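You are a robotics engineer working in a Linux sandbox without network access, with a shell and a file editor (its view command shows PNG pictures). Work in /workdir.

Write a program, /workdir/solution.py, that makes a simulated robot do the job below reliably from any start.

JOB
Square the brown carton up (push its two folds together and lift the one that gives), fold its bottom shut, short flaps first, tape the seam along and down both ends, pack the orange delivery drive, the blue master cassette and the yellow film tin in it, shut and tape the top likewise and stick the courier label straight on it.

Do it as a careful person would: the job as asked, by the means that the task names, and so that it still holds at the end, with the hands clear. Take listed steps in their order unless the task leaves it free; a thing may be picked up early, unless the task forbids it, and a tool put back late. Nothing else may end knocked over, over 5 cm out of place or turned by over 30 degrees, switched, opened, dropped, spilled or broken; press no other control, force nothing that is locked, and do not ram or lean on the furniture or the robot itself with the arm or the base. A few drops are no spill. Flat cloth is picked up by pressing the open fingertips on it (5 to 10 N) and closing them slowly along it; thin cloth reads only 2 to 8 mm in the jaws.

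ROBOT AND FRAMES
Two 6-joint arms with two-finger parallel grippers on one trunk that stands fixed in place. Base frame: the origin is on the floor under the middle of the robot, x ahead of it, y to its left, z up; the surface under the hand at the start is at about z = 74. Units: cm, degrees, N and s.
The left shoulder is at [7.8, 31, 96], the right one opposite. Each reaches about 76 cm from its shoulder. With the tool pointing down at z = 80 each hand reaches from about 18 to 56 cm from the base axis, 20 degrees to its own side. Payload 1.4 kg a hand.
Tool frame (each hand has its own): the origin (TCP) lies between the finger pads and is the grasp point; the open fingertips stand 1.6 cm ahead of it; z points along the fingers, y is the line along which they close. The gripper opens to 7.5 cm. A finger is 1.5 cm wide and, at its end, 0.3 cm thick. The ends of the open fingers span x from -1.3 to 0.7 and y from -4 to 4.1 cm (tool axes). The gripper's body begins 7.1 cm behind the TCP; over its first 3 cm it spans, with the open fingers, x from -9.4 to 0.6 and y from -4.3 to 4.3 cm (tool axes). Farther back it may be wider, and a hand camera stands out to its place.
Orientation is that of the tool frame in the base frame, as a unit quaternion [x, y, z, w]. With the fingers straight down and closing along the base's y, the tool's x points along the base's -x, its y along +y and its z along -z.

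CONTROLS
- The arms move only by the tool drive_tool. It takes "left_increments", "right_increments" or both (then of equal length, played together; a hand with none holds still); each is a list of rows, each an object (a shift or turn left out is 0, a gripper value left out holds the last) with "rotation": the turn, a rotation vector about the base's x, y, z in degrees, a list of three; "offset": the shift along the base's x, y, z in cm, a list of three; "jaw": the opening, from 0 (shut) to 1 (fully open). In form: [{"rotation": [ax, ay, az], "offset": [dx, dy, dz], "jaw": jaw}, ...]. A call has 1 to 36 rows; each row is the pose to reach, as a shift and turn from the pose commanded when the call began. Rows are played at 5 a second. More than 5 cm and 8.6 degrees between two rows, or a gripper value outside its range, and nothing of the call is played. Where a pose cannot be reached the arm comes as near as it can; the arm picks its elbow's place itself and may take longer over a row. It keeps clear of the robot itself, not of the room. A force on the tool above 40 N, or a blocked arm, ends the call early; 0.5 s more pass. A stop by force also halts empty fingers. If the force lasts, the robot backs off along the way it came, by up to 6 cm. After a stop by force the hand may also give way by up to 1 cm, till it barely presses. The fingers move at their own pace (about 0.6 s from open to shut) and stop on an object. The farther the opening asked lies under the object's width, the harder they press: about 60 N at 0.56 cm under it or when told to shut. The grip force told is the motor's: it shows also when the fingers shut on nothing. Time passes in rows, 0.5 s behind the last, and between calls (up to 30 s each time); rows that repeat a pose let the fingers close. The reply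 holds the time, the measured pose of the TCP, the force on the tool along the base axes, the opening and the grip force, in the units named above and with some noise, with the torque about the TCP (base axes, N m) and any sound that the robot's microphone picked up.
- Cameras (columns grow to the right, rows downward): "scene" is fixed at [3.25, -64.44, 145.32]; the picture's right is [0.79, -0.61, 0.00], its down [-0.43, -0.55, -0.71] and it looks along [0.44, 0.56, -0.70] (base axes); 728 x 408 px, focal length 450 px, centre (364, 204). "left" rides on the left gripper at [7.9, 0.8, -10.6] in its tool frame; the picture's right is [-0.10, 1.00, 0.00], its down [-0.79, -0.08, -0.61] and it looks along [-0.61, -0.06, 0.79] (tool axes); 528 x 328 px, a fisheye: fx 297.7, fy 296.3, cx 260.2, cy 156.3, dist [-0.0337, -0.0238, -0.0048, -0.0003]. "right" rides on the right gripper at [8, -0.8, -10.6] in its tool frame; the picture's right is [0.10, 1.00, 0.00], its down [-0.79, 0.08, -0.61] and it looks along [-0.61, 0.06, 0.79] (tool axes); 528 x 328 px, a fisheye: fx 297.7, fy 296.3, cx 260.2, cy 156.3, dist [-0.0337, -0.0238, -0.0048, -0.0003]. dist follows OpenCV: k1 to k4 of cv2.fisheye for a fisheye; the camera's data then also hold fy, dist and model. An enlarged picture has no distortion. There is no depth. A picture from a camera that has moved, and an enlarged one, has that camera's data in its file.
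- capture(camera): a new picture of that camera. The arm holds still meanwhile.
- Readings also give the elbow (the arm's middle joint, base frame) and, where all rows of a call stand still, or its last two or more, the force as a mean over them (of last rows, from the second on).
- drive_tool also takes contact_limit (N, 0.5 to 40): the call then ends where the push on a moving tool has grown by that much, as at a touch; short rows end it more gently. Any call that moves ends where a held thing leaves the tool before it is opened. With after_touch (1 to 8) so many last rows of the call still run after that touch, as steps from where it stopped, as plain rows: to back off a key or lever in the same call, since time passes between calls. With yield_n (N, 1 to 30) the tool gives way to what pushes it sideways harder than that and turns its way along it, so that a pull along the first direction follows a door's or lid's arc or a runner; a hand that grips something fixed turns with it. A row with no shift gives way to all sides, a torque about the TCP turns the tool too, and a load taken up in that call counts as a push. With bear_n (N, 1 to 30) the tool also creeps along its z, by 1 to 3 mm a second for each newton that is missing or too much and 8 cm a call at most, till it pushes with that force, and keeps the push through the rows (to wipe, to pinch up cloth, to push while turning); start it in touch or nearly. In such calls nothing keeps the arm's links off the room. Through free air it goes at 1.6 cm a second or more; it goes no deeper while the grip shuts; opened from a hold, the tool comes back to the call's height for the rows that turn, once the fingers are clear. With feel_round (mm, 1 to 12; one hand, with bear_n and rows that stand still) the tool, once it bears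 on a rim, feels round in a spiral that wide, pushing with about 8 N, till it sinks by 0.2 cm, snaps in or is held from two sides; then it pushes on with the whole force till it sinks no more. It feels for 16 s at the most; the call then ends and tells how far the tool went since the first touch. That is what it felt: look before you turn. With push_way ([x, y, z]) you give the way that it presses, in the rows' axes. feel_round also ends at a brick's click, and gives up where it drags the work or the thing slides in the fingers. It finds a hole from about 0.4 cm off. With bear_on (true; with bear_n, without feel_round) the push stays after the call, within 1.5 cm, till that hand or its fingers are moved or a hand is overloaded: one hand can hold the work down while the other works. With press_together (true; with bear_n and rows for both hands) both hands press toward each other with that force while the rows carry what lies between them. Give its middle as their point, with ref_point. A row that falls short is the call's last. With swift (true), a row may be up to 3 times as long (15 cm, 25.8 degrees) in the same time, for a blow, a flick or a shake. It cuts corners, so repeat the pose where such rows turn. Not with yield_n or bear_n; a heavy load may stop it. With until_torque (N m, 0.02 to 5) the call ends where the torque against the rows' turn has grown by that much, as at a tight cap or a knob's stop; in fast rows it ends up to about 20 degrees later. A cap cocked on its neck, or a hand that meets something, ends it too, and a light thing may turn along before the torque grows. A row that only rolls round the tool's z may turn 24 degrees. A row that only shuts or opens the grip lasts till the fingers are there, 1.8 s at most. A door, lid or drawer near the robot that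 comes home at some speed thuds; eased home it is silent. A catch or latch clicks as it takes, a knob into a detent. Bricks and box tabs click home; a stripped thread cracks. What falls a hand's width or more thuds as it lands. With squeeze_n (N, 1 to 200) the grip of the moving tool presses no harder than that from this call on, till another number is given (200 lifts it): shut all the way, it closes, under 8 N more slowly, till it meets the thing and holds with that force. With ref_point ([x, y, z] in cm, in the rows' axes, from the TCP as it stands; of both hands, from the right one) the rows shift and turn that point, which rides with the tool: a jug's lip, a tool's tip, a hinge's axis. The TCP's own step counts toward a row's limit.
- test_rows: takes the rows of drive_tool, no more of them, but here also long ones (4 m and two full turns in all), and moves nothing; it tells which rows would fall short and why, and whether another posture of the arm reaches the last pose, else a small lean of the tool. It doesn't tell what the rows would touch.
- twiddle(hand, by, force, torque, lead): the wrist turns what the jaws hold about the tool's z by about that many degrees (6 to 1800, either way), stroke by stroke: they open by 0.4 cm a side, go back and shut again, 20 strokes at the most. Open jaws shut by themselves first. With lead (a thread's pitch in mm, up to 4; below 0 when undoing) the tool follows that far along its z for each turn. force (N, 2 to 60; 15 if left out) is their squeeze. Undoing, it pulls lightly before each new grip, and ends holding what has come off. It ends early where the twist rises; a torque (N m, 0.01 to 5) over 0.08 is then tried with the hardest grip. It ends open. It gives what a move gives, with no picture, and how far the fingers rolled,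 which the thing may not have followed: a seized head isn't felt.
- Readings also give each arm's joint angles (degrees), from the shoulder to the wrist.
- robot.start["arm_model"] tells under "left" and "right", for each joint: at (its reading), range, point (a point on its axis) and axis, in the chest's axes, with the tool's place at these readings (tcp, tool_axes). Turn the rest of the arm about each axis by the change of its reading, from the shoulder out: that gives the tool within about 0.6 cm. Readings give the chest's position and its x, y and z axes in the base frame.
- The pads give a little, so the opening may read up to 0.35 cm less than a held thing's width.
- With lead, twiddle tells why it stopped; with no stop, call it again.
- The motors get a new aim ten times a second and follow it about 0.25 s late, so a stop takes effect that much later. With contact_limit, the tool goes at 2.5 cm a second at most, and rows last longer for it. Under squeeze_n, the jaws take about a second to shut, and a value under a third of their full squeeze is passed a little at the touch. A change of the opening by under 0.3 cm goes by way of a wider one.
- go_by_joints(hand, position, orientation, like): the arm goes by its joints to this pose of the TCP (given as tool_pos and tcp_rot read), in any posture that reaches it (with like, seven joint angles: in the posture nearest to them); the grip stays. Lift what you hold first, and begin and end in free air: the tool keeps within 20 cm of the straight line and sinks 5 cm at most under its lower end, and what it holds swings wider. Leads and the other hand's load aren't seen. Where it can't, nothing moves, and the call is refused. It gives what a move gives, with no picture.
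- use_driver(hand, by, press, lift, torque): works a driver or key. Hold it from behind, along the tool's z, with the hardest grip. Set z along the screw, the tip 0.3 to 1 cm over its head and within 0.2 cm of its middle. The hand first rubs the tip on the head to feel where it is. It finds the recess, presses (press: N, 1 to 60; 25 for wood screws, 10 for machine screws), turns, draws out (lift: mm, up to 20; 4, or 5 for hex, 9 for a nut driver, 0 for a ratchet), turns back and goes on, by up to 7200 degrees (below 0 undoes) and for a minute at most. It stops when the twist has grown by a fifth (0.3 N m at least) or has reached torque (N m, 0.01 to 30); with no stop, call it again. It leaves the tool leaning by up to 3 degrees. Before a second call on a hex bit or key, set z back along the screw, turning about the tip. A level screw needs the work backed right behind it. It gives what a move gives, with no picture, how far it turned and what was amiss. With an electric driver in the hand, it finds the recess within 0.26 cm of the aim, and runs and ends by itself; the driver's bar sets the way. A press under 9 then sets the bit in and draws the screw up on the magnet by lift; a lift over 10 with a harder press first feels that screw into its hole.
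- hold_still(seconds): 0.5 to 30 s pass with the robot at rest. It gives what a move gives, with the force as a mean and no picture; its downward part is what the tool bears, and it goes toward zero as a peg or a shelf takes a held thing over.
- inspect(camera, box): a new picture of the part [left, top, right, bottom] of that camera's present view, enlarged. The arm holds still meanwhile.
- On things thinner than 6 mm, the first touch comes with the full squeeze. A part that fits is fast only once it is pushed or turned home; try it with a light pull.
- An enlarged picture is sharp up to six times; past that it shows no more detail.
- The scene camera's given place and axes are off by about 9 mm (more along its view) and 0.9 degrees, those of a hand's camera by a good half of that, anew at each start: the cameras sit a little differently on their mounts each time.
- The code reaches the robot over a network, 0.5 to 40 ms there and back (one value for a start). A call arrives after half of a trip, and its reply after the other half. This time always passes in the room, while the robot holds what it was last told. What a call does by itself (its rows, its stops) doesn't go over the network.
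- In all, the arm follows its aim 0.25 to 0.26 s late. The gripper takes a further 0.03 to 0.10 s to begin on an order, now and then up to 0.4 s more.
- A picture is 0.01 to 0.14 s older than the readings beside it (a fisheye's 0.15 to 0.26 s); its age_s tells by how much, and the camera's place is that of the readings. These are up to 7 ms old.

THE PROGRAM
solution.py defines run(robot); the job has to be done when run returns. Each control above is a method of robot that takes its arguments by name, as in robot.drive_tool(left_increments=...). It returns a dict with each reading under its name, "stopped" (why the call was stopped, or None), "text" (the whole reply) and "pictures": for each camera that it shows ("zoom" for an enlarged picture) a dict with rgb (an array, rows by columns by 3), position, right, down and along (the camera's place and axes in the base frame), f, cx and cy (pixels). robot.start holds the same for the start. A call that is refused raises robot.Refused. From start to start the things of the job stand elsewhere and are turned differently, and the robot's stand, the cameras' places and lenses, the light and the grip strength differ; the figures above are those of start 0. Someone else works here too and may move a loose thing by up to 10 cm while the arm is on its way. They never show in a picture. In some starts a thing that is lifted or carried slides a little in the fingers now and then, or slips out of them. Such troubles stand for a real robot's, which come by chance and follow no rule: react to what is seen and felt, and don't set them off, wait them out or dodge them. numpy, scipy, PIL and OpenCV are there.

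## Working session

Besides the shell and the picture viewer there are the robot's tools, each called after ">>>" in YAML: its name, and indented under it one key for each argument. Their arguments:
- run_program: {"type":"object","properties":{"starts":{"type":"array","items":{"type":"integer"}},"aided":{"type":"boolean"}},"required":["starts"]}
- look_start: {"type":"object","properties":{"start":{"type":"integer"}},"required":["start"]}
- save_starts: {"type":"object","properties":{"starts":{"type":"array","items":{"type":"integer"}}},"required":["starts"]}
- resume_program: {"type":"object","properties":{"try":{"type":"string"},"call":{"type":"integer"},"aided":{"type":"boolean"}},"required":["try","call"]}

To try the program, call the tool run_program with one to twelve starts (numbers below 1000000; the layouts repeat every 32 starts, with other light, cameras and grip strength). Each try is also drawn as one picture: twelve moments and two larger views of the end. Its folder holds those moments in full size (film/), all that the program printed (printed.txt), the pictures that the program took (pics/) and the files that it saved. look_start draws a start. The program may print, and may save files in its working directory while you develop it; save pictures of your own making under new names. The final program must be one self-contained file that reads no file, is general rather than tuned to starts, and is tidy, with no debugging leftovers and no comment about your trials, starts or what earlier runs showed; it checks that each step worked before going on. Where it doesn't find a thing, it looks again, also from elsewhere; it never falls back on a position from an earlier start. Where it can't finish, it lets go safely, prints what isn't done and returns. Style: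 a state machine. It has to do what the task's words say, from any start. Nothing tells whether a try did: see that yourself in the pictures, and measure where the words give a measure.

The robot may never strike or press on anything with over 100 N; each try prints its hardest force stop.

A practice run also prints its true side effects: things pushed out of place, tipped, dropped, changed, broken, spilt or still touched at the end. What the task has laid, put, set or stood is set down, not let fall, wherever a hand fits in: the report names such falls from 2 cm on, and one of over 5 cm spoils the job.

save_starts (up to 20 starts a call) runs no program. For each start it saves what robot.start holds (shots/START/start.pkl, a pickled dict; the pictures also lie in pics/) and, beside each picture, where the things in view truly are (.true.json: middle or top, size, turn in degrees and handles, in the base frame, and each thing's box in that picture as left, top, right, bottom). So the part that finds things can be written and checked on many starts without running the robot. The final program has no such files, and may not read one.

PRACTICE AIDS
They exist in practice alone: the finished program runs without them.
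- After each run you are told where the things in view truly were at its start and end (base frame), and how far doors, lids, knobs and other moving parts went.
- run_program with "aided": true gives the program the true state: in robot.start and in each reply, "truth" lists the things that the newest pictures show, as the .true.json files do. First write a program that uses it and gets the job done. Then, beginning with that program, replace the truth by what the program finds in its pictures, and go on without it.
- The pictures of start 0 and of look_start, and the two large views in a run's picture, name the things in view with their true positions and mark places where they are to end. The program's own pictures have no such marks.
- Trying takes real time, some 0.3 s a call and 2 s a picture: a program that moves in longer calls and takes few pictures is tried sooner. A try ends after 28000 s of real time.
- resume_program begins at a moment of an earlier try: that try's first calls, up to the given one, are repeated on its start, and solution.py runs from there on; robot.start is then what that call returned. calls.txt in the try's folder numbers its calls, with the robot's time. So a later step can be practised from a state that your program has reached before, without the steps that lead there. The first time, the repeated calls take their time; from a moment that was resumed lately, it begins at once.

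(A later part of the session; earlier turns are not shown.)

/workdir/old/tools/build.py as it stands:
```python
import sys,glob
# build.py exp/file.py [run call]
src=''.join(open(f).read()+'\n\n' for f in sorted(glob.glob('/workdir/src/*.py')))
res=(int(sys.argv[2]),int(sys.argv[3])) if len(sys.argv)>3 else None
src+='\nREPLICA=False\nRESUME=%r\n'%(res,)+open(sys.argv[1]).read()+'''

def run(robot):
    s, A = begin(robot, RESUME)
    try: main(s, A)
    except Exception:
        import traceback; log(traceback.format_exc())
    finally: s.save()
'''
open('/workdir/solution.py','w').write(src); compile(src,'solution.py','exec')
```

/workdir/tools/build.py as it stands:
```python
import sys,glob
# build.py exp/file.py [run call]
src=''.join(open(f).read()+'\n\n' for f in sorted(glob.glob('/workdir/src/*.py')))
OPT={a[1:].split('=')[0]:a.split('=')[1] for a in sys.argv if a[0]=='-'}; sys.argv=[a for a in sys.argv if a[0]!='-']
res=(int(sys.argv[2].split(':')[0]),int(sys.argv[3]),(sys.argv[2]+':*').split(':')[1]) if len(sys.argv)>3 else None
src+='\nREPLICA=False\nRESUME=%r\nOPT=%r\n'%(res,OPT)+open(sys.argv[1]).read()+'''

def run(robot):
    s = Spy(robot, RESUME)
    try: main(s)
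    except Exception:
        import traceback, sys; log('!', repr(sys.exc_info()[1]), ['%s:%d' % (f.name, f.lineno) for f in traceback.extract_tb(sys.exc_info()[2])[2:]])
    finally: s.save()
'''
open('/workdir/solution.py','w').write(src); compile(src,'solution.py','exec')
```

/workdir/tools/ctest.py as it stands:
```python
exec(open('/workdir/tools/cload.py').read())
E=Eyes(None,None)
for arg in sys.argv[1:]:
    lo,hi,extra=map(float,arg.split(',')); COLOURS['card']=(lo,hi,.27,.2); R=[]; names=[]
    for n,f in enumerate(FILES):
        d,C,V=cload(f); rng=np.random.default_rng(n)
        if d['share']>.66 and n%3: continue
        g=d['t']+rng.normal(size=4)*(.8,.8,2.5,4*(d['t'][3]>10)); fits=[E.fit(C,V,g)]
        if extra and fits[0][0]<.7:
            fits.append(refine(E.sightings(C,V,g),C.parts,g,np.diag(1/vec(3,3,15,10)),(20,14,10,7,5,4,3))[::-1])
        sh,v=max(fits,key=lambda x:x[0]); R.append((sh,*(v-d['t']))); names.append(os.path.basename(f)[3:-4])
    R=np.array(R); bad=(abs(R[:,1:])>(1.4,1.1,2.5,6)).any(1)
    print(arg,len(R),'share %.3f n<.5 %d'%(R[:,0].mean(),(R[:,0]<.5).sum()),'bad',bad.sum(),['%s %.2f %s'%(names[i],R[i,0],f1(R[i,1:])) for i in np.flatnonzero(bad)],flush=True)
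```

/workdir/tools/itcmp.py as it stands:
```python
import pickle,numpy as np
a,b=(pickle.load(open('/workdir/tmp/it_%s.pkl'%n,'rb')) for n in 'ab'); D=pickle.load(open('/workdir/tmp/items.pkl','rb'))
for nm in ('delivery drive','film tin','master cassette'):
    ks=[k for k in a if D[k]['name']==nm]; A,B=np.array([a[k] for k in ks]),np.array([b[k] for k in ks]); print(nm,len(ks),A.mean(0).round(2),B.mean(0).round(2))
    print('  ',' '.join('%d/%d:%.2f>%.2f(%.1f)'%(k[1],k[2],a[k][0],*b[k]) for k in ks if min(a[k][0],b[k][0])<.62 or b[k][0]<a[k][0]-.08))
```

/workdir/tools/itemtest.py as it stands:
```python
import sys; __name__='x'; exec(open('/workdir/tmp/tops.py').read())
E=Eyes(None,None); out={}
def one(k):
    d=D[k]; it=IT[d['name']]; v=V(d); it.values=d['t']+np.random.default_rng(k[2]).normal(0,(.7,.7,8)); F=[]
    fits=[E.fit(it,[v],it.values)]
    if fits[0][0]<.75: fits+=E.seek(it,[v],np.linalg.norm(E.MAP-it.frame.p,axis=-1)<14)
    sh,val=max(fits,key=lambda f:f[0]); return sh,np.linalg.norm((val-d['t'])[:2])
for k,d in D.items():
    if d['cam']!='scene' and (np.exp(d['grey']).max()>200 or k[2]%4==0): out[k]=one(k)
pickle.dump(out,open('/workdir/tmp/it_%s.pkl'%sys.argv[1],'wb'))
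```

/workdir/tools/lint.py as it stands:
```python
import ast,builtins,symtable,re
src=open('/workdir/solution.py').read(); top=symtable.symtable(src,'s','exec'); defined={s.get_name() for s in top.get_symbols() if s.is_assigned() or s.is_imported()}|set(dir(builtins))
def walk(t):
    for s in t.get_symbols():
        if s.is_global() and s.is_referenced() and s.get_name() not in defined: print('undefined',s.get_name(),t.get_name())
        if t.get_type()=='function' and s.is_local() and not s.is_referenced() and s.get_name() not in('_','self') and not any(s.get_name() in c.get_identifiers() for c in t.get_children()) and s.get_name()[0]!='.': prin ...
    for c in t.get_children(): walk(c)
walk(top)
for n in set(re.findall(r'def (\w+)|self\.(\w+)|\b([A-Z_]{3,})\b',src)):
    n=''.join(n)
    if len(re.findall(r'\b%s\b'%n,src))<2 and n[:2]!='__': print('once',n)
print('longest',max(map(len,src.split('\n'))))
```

```bash
cd /workdir && cp tmp/it_b.pkl tmp/it_a.pkl; sed -i "s/COLOURS\['card'\]=(lo,hi,.27,.2); //" tools/ctest.py; (timeout 570 python3 tools/itemtest.py b > /tmp/a.txt &  timeout 570 python3 tools/ctest.py 0,0,0 > /tmp/b.txt; wait); cat /tmp/b.txt; python3 tools/itcmp.py; sed -n '/def drawing/,/def lay_out/p' src/f_job.py; sed -n '/def check_tape/,/def take_label/p' src/f_job.py
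```

```text
0,0,0 64 share 0.697 n<.5 4 bad 0 []
delivery drive 93 [0.89 0.65] [0.89 0.65]
   
film tin 115 [0.87 0.74] [0.87 0.74]
   58/488:0.58>0.59(0.8) 136/54:0.58>0.59(0.6) 136/88:0.34>0.38(2.1) 136/118:0.49>0.49(1.2) 136/137:0.42>0.46(1.2) 136/167:0.51>0.51(1.3) 136/186:0.44>0.44(1.4) 136/216:0.43>0.43(1.5) 136/234:0.45>0.45(1.4) 136/264:0.49>0.50(1.3)
master cassette 100 [0.9  0.77] [0.91 0.69]
   54/373:0.10>0.76(0.9) 59/108:0.00>0.00(2.0)
    def drawing(self, thing, hand, points):
        """Steps that press a fingertip on a thing at the first point and draw it through the others."""
        pilot = self.pilot

        def plan(pitch, roll, yaw):
            def at(point, force=NOTHING):
                lean = np.interp(pilot.reach(hand, point), (25, 45, 56, 62), (8, 22, 25, 35)) + pitch
                return {hand: finger(hand, point, lean, 0, force, pilot.outward(hand, point) + yaw, roll)}

            pulls = [at(b, 3 * unit(b - a + 1e-6) - 5 * Z) for a, b in zip(points, points[1:])]
            return [at(points[0] + 3.5 * Z), at(points[0], -5 * Z), *pulls, at(points[-1]), at(points[-1] + 4 * Z)]

        return pilot.steps(plan, pilot.solids(thing), pitch=(0, -8, 5, -16), roll=(0, -25, 25), yaw=(0, 20, -20))

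    def drag(self, item, way):
        """Draw a thing over the table with a fingertip on its middle, or, from far off, between the fingers."""
        arms, pilot = self.arms, self.pilot
        way = np.vstack([np.linspace(a, b, 8)[:-1] for a, b in zip(way, way[1:])] + way[-1:])
        hand = "right" if pilot.reach("left", way[0]) > max(pilot.reach("right", way[0]), 62) else "left"
        askew = 0 if item.round else wrap(item.values[2] - pilot.outward(hand, way[0]), 180)
        pinch = pilot.reach(hand, way[0]) > 63 and abs(askew) < 50
        if pinch or hand == "right":
            way = way[:np.argmax(pilot.reach("left", way) < 58) + 1]

        def plan():
            points = way + np.outer(np.linspace(1, 0, len(way)), item.frame.p - way[0])

            def pinching(pitch, share):
                yaw = pilot.outward(hand, points[0]) + share * askew
                grip = 1.6 * Z + (3.8 - item.length / 2) * spoke(yaw)
                return [{hand: finger(hand, point + grip, pitch, yaw=yaw)} for point in (points[0] + 4 * Z, *points, points[-1] + 5 * Z)]

            if pinch:
                return pilot.steps(pinching, pilot.solids(item), pitch=(42, 46, 50, 53), share=(1.0, 0.7))
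            return self.drawing(item, hand, points + (item.height - 0.1) * Z)

        pilot.park(OTHER[hand])
        _, touch, *pulls, away = self.come_to(item, hand, plan, OPENING * pinch)
        if np.linalg.norm(item.frame.p - way[0]) > 3:
            return
        arms.move(touch, speed=5)
        arms.move(jaws={hand: 0})
        arms.move(*pulls, speed=5 if pinch else 9)
        arms.move(jaws={hand: OPENING * pinch})
        arms.move(away)
        item.values[:2] = way[-1, :2]

    def lay_out(self):
    def check_tape(self):
        """Look for gaps in the tape, along the seam and down both ends, and feel whether it holds the flaps down."""
        carton, eyes = self.carton, self.eyes
        views = eyes.locate(carton)
        lid = self.facing(0, carton.lid)
        far, near = (lid @ Pose(R=turn(Z, yaw)) @ Pose(10.35 * X, turn(Y, 90)) for yaw in (0, 180))
        views += eyes.lookout({"right": far @ (15 * Z)}, 7, aside=90, lean=0) + eyes.lookout({"left": near.p}, 7, lean=30)
        stretches = (eyes.tape_contrast(views, lid, range(-9, 10)), eyes.tape_contrast(views, near, (1, 2, 3)),
                     np.nan_to_num(eyes.tape_contrast(views, far, (1, 2, 3))) + self.far_end_heard)
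        if self.feel(carton.lid + 1.2):
            carton.taped = False
            raise Trouble("the tape does not hold the flaps")
        if any((np.maximum(contrast[1:], contrast[:-1]) < 0.12).any() for contrast in stretches):
            self.mended[carton.floored] += 1
            if self.mended[carton.floored] < 3:
                return self.long_flaps
            print("Not done: the tape seems to have a gap.")
        return self.take_label if carton.floored else self.turn_over

    def feel(self, height):
        """Tells whether the left fingertips meet a long flap on their way down to a height."""
        def plan(pitch):
            return within(self.facing(0, height), *({"left": finger("left", (0, 3, z), pitch)} for z in (6, 0)))

        over, down = self.pilot.steps(plan, pitch=(15, 25, 35))
        self.pilot.go(over, {"left": 0})
        self.arms.move(down, speed=6, dwell=1)
        push = self.arms.push("left")
        self.arms.move(over)
        return push[2] < -4.5

    # ---- turning over and packing

    def turn_over(self):
        """Lift the carton by the long flaps that it stands on, so that it swings round, and set it on its bottom."""
        carton, others = self.carton, self.pilot.solids(self.carton)
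        self.swing(self.tape_place, (3.0, 12.0))
        begin, swept = self.facing(0), slab(range(0, 19, 2), (-8, 0, 8), [5])
        frame = max((level(*begin.p[:2], yaw) for yaw in (0, -10, -20, -30)), key=lambda f: min(others.distance(f @ swept).min(), 0))
        way = ((-2.8, 3.8), (-1.5, 7), (0, 11), (-2, 13.7), (-2, 16.5), (0, 19.7), (2.8, 19.7), (2.8, 12.7))
        self.carry(begin @ Pose((-2.8, 0, 3.8)), *(frame @ Pose((x, 0, z)) for x, z in way))
        carton.floored, carton.taped, carton.short, carton.long = True, False, 0, 0
        self.eyes.locate(carton)
        if self.feel(carton.lid + carton.FLAP - 2.3):
            carton.floored, carton.taped, carton.short, carton.long = False, True, 90, 90
            raise Trouble("the carton did not swing round")
        return self.pack

    def lowering(self, item, frame):
        """Steps that take an item into the carton, the hand leaning to keep its camera and wrist off the flaps."""
        end = np.sign(item.place)
        x = end * max(abs(item.place), 2.5)
        return within(frame, *({"left": finger("left", (x, -1.1, z), -12 if item.layer else -17, -11 * end, yaw=90 + 90 * end)}
                               for z in (20, 6 + item.layer, 2.1 + item.layer)))

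    def pack(self):
        """Put the next item into the carton."""
        carton, arms, pilot, item = self.carton, self.arms, self.pilot, self.unpacked[0]
        self.swing(self.pack_place, (3.0, 10.0))
        pilot.park("right")
        self.eyes.locate(item, ["left"])
        self.make_handy(item, [carton.frame @ slab((-13, 13), (-9.5, 9.5), (0, 9))])
        frame = self.facing(heading(self.pack_place.R[:, 0]))
        over, low, down = self.lowering(item, frame)
        offset = max(2.5 - abs(item.place), 0)

        def plan(yaw, lean):
            return within(item.frame @ Pose(R=turn(Z, yaw)), *({"left": finger("left", (-offset, 0, z), -lean)} for z in (5, 0.45)))

        above, grasp = self.come_to(item, "left", lambda: pilot.steps(
            plan, pilot.solids(item), OPENING, yaw=range(0, 360, 45 if item.round else 180),
            lean=np.arange(12 if item.layer else 17, -4, -2.5)), OPENING)
        arms.move(grasp, speed=6)
        self.grip("left", item, item.width, [(side * (item.length / 2 - 3) - offset, 0, 1.0, 2.5) for side in (1, -1)], 30)
        arms.move(above, speed=8)
        pilot.go(over)
        arms.move(low, speed=10)
        arms.move(down, speed=4)
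        self.let_go("left", 1.2)
        arms.move(low, over, speed=10)
        return self.look_inside

    def look_inside(self):
        """See whether the item lies in the carton; if not, it is fetched again."""
        item, frame = self.unpacked[0], self.facing(heading(self.pack_place.R[:, 0]))
        self.pilot.go(self.lowering(item, frame)[0], {"left": OPENING})
        (view,) = self.eyes.look(["left"])
        colour = "vivid orange" if item.colour == "orange" else item.colour  # the card round it is a dull orange
        if view.area(colour, frame.shifted((2.7 + item.layer) * Z), 18, 11) > 0.12 * item.length * item.width:
            self.unpacked.remove(item)
            item.values = None
        else:
            item.tumbled()
        self.eyes.locate(self.carton)
        return self.pack if self.unpacked else self.spread_flaps

    # ---- label, and tidying up

    def take_label(self):
```

```bash
cd /workdir && python3 tools/lint.py | grep -v unused; cat exp/a2.py; wc src/*
```

```text
once inspect_ends
once ROOM
once INTER_NEAREST
once LACK
once REFUSED
once BORDER_CONSTANT
longest 314
# whole job with real vision; logs errors against the truth (if aided)
import functools, builtins
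def instrument(job,s):
    E=job.eyes; aided=bool(s.T); inner=E.measure; fit=E.fit; F=[]
    def f(*a): r=fit(*a); F.append(r); return r
    def measure(t,views,*a):
        F.clear(); ok=inner(t,views,*a); sh,v=max(F,key=lambda r:r[0]); e=0*v
        if aided:
            try: e=v-true_values(s.T,s.fresh,t); e[2]=wrap(e[2],180)*(t.name!='film tin')
            except Exception: pass
        if not ok or sh<.5 or (abs(e)>vec(2.5,1.5,5,6,15)[:len(e)]).any(): log('  #%d see %s %s %.2f err %s'%(s.n,t.name.split()[-1],'' if ok else 'NO',sh,f1(e)))
        print(s.n,t.name,'%.2f'%sh,f1(e),file=open('shares.txt','a'))
        return ok
    E.measure,E.fit=measure,f
    sight=Taper.sight
    def logged(self,*views):
        before=self.lid; sight(self,*views); log('  #%d sight shift %.1f roller'%(s.n,(before.inv()@self.lid.p)[1]),f1(self.roller())); aided and status(job,'  ')
    Taper.sight=logged; roll=Taper.roll; U=[]
    Taper.roll=lambda *a,**k:(lambda r:(U.append('.x'[r]),r)[1])(roll(*a,**k))
    for nm,w in (('up_far_end','on the far end'),('begin_seam','on the flaps'),('finish_seam','along the seam'),('down_near_end','on the near end')):
        setattr(Taper,nm,lambda t,g=getattr(Taper,nm),w=w:(U.clear(),g(t),log('  #%d'%s.n,w,''.join(U)))[1])
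    fl=E.find_label; E.find_label=lambda *a:(lambda r:(log('  #%d label %.2f skew %.1f'%(s.n,*r)),r)[1])(fl(*a))
    tc=E.tape_contrast; E.tape_contrast=lambda *a:(lambda r:(log('  #%d contrast'%s.n,' '.join('--' if np.isnan(x) else '%.0f'%(100*x) for x in r)),r)[1])(tc(*a))
    ar=View.area; View.area=lambda v,c,*a:(lambda r:(print(s.n,'area',c,'%.1f'%r,file=open('shares.txt','a')),r)[1])(ar(v,c,*a))
    pu=job.arms.push
    def push(*a):
        import sys; r=pu(*a)
        if sys._getframe(1).f_code.co_name=='feel': print(s.n,'feel',f1(r),file=open('shares.txt','a'))
        return r
    job.arms.push=push; lg=job.arms.lag
    job.arms.lag=lambda:(lambda r:(print(s.n,'lag %.1f'%r,file=open('shares.txt','a')),r)[1])(lg())
    globals()['print']=lambda *a,**k: builtins.print(*a,**k) if 'file' in k else (log('!! #%d'%s.n,*a),aided and ':' in str(a[0]) and 'Not done' not in a[0] and status(job,'  '))
    def wrapstate(name):
        g=getattr(job,name)
        @functools.wraps(g)
        def state():
            t0=time.process_time(); nxt=g()
            if aided: status(job,'== %s'%name)
            else: log('#%d t%.0f == %s'%(s.n,job.arms.reading['t'],name))
            snapshot(job,nxt and nxt.__name__); s.save()
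            if name=='plan': log('  front %.0f flat'%E.front,f1(job.flat_place.p[:2],0),'tape',f1(job.tape_place.p[:2],0),'%.0f'%heading(job.tape_place.R[:,0]),'pack',f1(job.pack_place.p[:2],0),'%.0f'%heading(job.pack_place.R[:,0]))
            if name=='look_inside' and aided and not job.unpacked:
                B,_=true_box(s.T,s.fresh); log('  ',[f1(B.inv()@s.T[TRUE_NAME[t.name]]['centre'])+' t%.0f'%s.T[TRUE_NAME[t.name]]['tilt'] for t in job.items if t not in job.unpacked])
            if name in OPT.get('v','').split(','): snap(s,job.carton.bounds()[0],18)
            return None if name==OPT.get('u') else nxt
        setattr(job,name,state)
    for n in STATES: 
        if hasattr(job,n): wrapstate(n)
    if 'r' in OPT:
        left=[int(OPT['r'])]; rec=job.recover
        def recover(*a):
            left[0]-=1
            if left[0]<0: snap(s,job.carton.bounds()[0],25); return False
            return rec(*a)
        job.recover=recover
STATES='survey turn_gun plan clear lay_out square_up widen stand_up true_up spread_flaps short_flaps long_flaps take_gun tape lay_gun_down check_tape turn_over pack look_inside take_label stick_label check_label tidy'.split()
def main(s):
    job=Job(s); instrument(job,s); trace_moves(job,OPT.get('t','').split(','))
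    if s.saved: name=restore(job,s.saved); job.survey=getattr(job,OPT.get('s') or name)
    job.run(); log('cpu %.0f'%time.process_time())
   326   1762  14751 src/a_core.py
   154    935   6981 src/b_things.py
   169   1140   9638 src/c_pilot.py
   219   1558  13377 src/d_camera.py
   255   1906  16151 src/e_eyes.py
   958   5928  51158 src/f_job.py
   214   1645  12733 src/z_dev.py
  2295  14874 124789 total
```

```bash
cd /workdir && cat tools/lint.py; cat tools/final.py; awk 'length>140{print FILENAME": "FNR": "length}' src/[a-f]*.py | head; python3 tools/final.py && python3 tools/lint.py; python3 -m pyflakes solution.py 2>&1 | head
```

```text
import ast,builtins,symtable,re
src=open('/workdir/solution.py').read(); top=symtable.symtable(src,'s','exec'); defined={s.get_name() for s in top.get_symbols() if s.is_assigned() or s.is_imported()}|set(dir(builtins))
def walk(t):
    for s in t.get_symbols():
        if s.is_global() and s.is_referenced() and s.get_name() not in defined: print('undefined',s.get_name(),t.get_name())
        if t.get_type()=='function' and s.is_local() and not s.is_referenced() and s.get_name() not in('_','self') and not any(s.get_name() in c.get_identifiers() for c in t.get_children()) and s.get_name()[0]!='.': print('unused',s.get_name(),t.get_name())
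    for c in t.get_children(): walk(c)
walk(top)
for n in set(re.findall(r'def (\w+)|self\.(\w+)|\b([A-Z_]{3,})\b',src)):
    n=''.join(n)
    if len(re.findall(r'\b%s\b'%n,src))<2 and n[:2]!='__': print('once',n)
print('longest',max(map(len,src.split('\n'))))
import glob
src='\n\n\n'.join(open(f).read().strip('\n') for f in sorted(glob.glob('/workdir/src/[a-f]*.py')))+'\n'
compile(src,'solution.py','exec'); open('/workdir/solution.py','w').write(src); print(len(src.split('\n')),'lines')
src/f_job.py: 600: 145
src/f_job.py: 767: 154
2092 lines
unused frame within
unused chest __init__
unused speed move
unused spin move
unused stride move
unused share move
unused before move
unused after move
unused row move
unused k move
unused begin play
unused jaw play
unused x drum
unused y drum
unused radius drum
unused frame parts
unused spared solids
unused parts trace
unused reach trace
unused outer trace_patch
unused rings finger_parts
unused k search
unused spare sightings
unused detail sightings
unused middle sightings
unused radius sightings
unused views seek
unused allowed seek
unused points match
unused middle tape_contrast
unused logs tape_contrast
unused fixes calibrate
unused spot taping
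unused yaw taping
unused spot packing
unused yaw packing
unused pitch pinching
unused grip pinching
unused aside frames
unused side genexpr
unused anchor popping
unused high stand_up
unused left holding
unused pitch holding
unused tilt holding
unused push holding
unused press holding
unused hand plan
unused pitch plan
unused tilt plan
unused roll plan
unused pitch plan
unused tilt plan
unused y plan
unused z plan
unused push plan
unused angle plan
unused hold plan
unused values steady
once BORDER_CONSTANT
once INTER_NEAREST
longest 154
python3.13: No module named pyflakes
```

```bash
cd /workdir && cp solution.py old/final_085_untested.py && cp -r src old/src_085 && python3 tools/build.py exp/a2.py
```

```text
(no output)
```

>>> run_program:
  starts: [140,147,134,148,149,150,151,152,153,156,157,159]
  aided: true

```text
start 140: the program ran to its end; ended at 869 s after 614 calls; force stops 0; side effects: none; picture: runs/085_start140/film.png
truly, at the start (base frame, cm): brown carton middle [46.7, -7.3, 74.2], turned -94.0 degrees; orange delivery drive middle [38.6, 14.6, 75.0], turned -168.0 degrees; brown carton inside top [42.5, -6.9, 80.8], turned -94.0 degrees; blue master cassette middle [49.5, 10.2, 74.8], turned -102.0 degrees; yellow film tin middle [58.3, 9.6, 75.0], turned -57.0 degrees; courier label middle [69.3, 10.1, 81.5], turned -83.0 degrees; brown carton back bottom flap middle [37.6, -19.6, 75.0], turned to 0.0 degrees (shut 90.0, open 0.0); brown carton front bottom flap middle [38.6, -6.6, 74.2], turned to 0.0 degrees (shut 90.0, open 0.0); brown carton left bottom flap middle [39.2, -3.2, 74.8], turned to 0.0 degrees (shut 90.0, open 0.0); brown carton right bottom flap middle [37.7, -23.1, 74.4], turned to -0.0 degrees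 (shut 90.0, open 0.0); brown carton back wall middle [45.7, -20.2, 75.0], turned to 178.0 degrees (shut 90.0, open 0.0); brown carton left wall middle [46.9, -3.8, 74.8], turned to 2.0 degrees (shut 90.0, open 0.0); brown carton right wall middle [45.4, -23.7, 74.4], turned to 2.0 degrees (shut 90.0, open 0.0); brown carton back top flap middle [53.8, -20.9, 75.0], turned to 0.0 degrees (shut 90.0, open 0.0); brown carton front top flap middle [54.8, -7.9, 74.2], turned to 0.0 degrees (shut 90.0, open 0.0); brown carton left top flap middle [54.7, -4.4, 74.8], turned to 0.0 degrees (shut 90.0, open 0.0)
truly, at the end (base frame, cm): brown carton middle [46.1, 1.0, 79.0], turned -27.0 degrees; courier label middle [44.6, -5.1, 84.0], turned -116.0 degrees; red tape gun middle [52.8, -44.2, 76.9], turned 0.0 degrees; brown carton back wall middle [40.7, -11.2, 79.0], turned to 93.0 degrees (shut 90.0, open 0.0); brown carton back top flap middle [42.2, -8.3, 83.8], turned to 90.1 degrees (shut 90.0, open 0.0); brown carton right top flap middle [49.5, -8.3, 83.4], turned to 90.0 degrees (shut 90.0, open 0.0); brown carton left top flap middle [37.3, -1.9, 83.4], turned to 90.0 degrees (shut 90.0, open 0.0); yellow t-shirt middle [57.8, 56.3, 77.2], its own corners (two of the hem, then the upper outer ends) [[55.4, 53.6, 74.1], [56.4, 59.4, 74.1], [54.9, 65.4, 74.1], [62.4, 51.6, 74.1]], the middle of its top edge [59.0, 58.0, 79.8], 20% lying open; brown carton back bottom flap middle [42.2, -8.3, 74.2], turned to 90.0 degrees (shut 90.0, open 0.0); brown carton right wall middle [52.5, -9.7, 79.0], turned to 87.0 degrees (shut 90.0, open 0.0); brown carton front top flap middle [44.6, -2.0, 83.8], turned to 90.3 degrees (shut 90.0, open 0.0); brown carton left wall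 middle [34.3, -0.6, 79.0], turned to 87.0 degrees (shut 90.0, open 0.0)
truly, parts that move: brown carton back bottom flap turns from 90 (shut) to 0 (open) degrees: 0 at the start, -2 to 90.5 on the way, 90 at the end; brown carton front bottom flap turns from 90 (shut) to 0 (open) degrees: 0 at the start, -4 to 90.5 on the way, 90 at the end; brown carton left bottom flap turns from 90 (shut) to 0 (open) degrees: 0 at the start, 0 to 157.9 on the way, 89.7 at the end; brown carton right bottom flap turns from 90 (shut) to 0 (open) degrees: -0 at the start, -0 to 158.7 on the way, 89.7 at the end; brown carton back wall turns from 90 (shut) to 0 (open) degrees: 178 at the start, 68 to 178 on the way, 93 at the end; brown carton left wall turns from 90 (shut) to 0 (open) degrees: 2 at the start, 2 to 112 on the way, 87 at the end; brown carton right wall turns from 90 (shut) to 0 (open) degrees: 2 at the start, 2 to 112 on the way, 87 at the end; brown carton back top flap turns from 90 (shut) to 0 (open) degrees: 0 at the start, -1.5 to 90.4 on the way, 90.1 at the end

start 147: the program ran to its end; ended at 918 s after 649 calls; force stops 0; side effects: none; picture: runs/085_start147/film.png
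truly, at the start (base frame, cm): brown carton middle [39.7, -12.6, 74.2], turned -86.0 degrees; orange delivery drive middle [36.0, 5.2, 75.0], turned -98.0 degrees; brown carton inside top [35.5, -12.9, 80.8], turned -86.0 degrees; blue master cassette middle [50.9, 22.6, 74.8], turned 40.0 degrees; yellow film tin middle [48.9, 3.6, 75.0], turned 77.0 degrees; courier label middle [66.9, 10.0, 81.5], turned -80.0 degrees; brown carton front bottom flap middle [31.6, -13.1, 74.2], turned to 0.0 degrees (shut 90.0, open 0.0); brown carton left bottom flap middle [31.8, -9.6, 74.8], turned to 0.0 degrees (shut 90.0, open 0.0); brown carton back bottom flap middle [32.5, -26.1, 75.0], turned to 0.0 degrees (shut 90.0, open 0.0); brown carton left wall middle [39.5, -9.1, 74.8], turned to 2.0 degrees (shut 90.0, open 0.0); brown carton back wall middle [40.6, -25.6, 75.0], turned to 178.0 degrees (shut 90.0, open 0.0); brown carton right bottom flap middle [33.1, -29.6, 74.4], turned to -0.0 degrees (shut 90.0, open 0.0); brown carton right wall middle [40.8, -29.1, 74.4], turned to 2.0 degrees (shut 90.0, open 0.0); brown carton left top flap middle [47.2, -8.6, 74.8], turned to 0.0 degrees (shut 90.0, open 0.0); brown carton front top flap middle [47.8, -12.0, 74.2], turned to 0.0 degrees (shut 90.0, open 0.0); brown carton back top flap middle [48.7, -25.0, 75.0], turned to 0.0 degrees (shut 90.0, open 0.0)
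truly, at the end (base frame, cm): brown carton middle [40.7, -10.6, 79.0], turned 154.0 degrees; courier label middle [44.5, -4.7, 84.0], turned -115.0 degrees; red tape gun middle [46.3, -43.1, 76.9], turned -6.0 degrees; brown carton front top flap middle [42.2, -7.7, 83.8], turned to 90.3 degrees (shut 90.0, open 0.0); yellow t-shirt middle [52.8, 56.3, 77.2], its own corners (two of the hem, then the upper outer ends) [[50.4, 53.6, 74.1], [51.4, 59.4, 74.1], [49.9, 65.4, 74.1], [57.4, 51.6, 74.1]], the middle of its top edge [54.0, 58.0, 79.8], 20% lying open; brown carton front bottom flap middle [42.2, -7.7, 74.2], turned to 90.0 degrees (shut 90.0, open 0.0); brown carton right top flap middle [37.2, -1.3, 83.3], turned to 91.7 degrees (shut 90.0, open 0.0); brown carton left wall middle [52.5, -8.9, 79.0], turned to 87.0 degrees (shut 90.0, open 0.0); brown carton back top flap middle [44.5, -1.3, 83.8], turned to 90.3 degrees (shut 90.0, open 0.0); brown carton right wall middle [34.2, 0.0, 79.0], turned to 87.0 degrees (shut 90.0, open 0.0); brown carton back wall middle [46.0, 1.7, 79.0], turned to 93.0 degrees (shut 90.0, open 0.0)
truly, parts that move: brown carton front bottom flap turns from 90 (shut) to 0 (open) degrees: 0 at the start, -3 to 90.8 on the way, 90 at the end; brown carton left bottom flap turns from 90 (shut) to 0 (open) degrees: 0 at the start, 0 to 158.7 on the way, 89.8 at the end; brown carton back bottom flap turns from 90 (shut) to 0 (open) degrees: 0 at the start, -2.2 to 90.8 on the way, 90.1 at the end; brown carton left wall turns from 90 (shut) to 0 (open) degrees: 2 at the start, 2 to 112.9 on the way, 87 at the end; brown carton back wall turns from 90 (shut) to 0 (open) degrees: 178 at the start, 67.1 to 178 on the way, 93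 at the end; brown carton right bottom flap turns from 90 (shut) to 0 (open) degrees: -0 at the start, -0 to 158.1 on the way, 89.8 at the end; brown carton right wall turns from 90 (shut) to 0 (open) degrees: 2 at the start, 2 to 112.9 on the way, 87 at the end; brown carton left top flap turns from 90 (shut) to 0 (open) degrees: 0 at the start, 0 to 155.9 on the way, 89.9 at the end

start 134: the program ran to its end; ended at 900 s after 631 calls; force stops 1, the hardest at 40 N; side effects: none; picture: runs/085_start134/film.png
truly, at the start (base frame, cm): brown carton middle [47.1, -2.8, 74.2], turned -85.0 degrees; orange delivery drive middle [34.3, 20.8, 75.0], turned 9.0 degrees; brown carton inside top [42.9, -3.2, 80.8], turned -85.0 degrees; blue master cassette middle [48.5, 30.5, 74.8], turned 48.0 degrees; yellow film tin middle [45.0, 14.4, 75.0], turned 175.0 degrees; courier label middle [62.4, 26.8, 81.5], turned -116.0 degrees; brown carton left bottom flap middle [39.1, 0.0, 74.8], turned to 0.0 degrees (shut 90.0, open 0.0); brown carton front bottom flap middle [39.0, -3.5, 74.2], turned to 0.0 degrees (shut 90.0, open 0.0); brown carton back bottom flap middle [40.2, -16.5, 75.0], turned to 0.0 degrees (shut 90.0, open 0.0); brown carton left wall middle [46.8, 0.7, 74.8], turned to 2.0 degrees (shut 90.0, open 0.0); brown carton back wall middle [48.3, -15.7, 75.0], turned to 178.0 degrees (shut 90.0, open 0.0); brown carton left top flap middle [54.5, 1.4, 74.8], turned to 0.0 degrees (shut 90.0, open 0.0); brown carton front top flap middle [55.2, -2.1, 74.2], turned to 0.0 degrees (shut 90.0, open 0.0); brown carton back top flap middle [56.4, -15.0, 75.0], turned to 0.0 degrees (shut 90.0, open 0.0); red tape gun middle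 [50.1, -31.9, 76.9], turned 6.0 degrees
truly, at the end (base frame, cm): brown carton middle [41.8, -10.1, 79.0], turned 157.0 degrees; courier label middle [45.1, -4.1, 84.0], turned -112.0 degrees; red tape gun middle [50.8, -32.3, 76.9], turned 6.0 degrees; brown carton front top flap middle [43.0, -7.0, 83.8], turned to 90.3 degrees (shut 90.0, open 0.0); brown carton left top flap middle [50.6, -6.6, 83.4], turned to 90.0 degrees (shut 90.0, open 0.0); brown carton right top flap middle [37.9, -1.2, 83.4], turned to 90.0 degrees (shut 90.0, open 0.0); brown carton front bottom flap middle [43.0, -7.0, 74.2], turned to 90.0 degrees (shut 90.0, open 0.0); label feeder middle [65.4, 25.4, 77.7], turned -116.0 degrees; brown carton left wall middle [53.6, -7.8, 79.0], turned to 88.9 degrees (shut 90.0, open 0.0); brown carton back top flap middle [45.4, -0.7, 83.8], turned to 90.2 degrees (shut 90.0, open 0.0); brown carton right wall middle [34.8, 0.1, 79.0], turned to 88.9 degrees (shut 90.0, open 0.0); brown carton back wall middle [46.7, 2.3, 79.0], turned to 91.1 degrees (shut 90.0, open 0.0); yellow t-shirt middle [52.8, 66.3, 77.2], its own corners (two of the hem, then the upper outer ends) [[50.4, 63.6, 74.1], [51.4, 69.4, 74.1], [49.9, 75.4, 74.1], [57.4, 61.6, 74.1]], the middle of its top edge [54.0, 68.0, 79.8], 20% lying open
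truly, parts that move: brown carton left bottom flap turns from 90 (shut) to 0 (open) degrees: 0 at the start, 0 to 158.2 on the way, 89.7 at the end; brown carton front bottom flap turns from 90 (shut) to 0 (open) degrees: 0 at the start, -3.2 to 90.5 on the way, 90 at the end; brown carton back bottom flap turns from 90 (shut) to 0 (open) degrees: 0 at the start, -1.5 to 90.5 on the way, 90 at the end; brown carton left wall turns from 90 (shut) to 0 (open) degrees: 2 at the start, 2 to 113.6 on the way, 88.9 at the end; brown carton back wall turns from 90 (shut) to 0 (open) degrees: 178 at the start, 66.4 to 178 on the way, 91.1 at the end; brown carton left top flap turns from 90 (shut) to 0 (open) degrees: 0 at the start, 0 to 157.6 on the way, 90 at the end; brown carton front top flap turns from 90 (shut) to 0 (open) degrees: 0 at the start, -1.7 to 90.5 on the way, 90.3 at the end; brown carton back top flap turns from 90 (shut) to 0 (open) degrees: 0 at the start, -1.7 to 90.4 on the way, 90.2 at the end

start 148: the program ran to its end; ended at 906 s after 652 calls; force stops 2, the hardest at 40 N; side effects: none; picture: runs/085_start148/film.png
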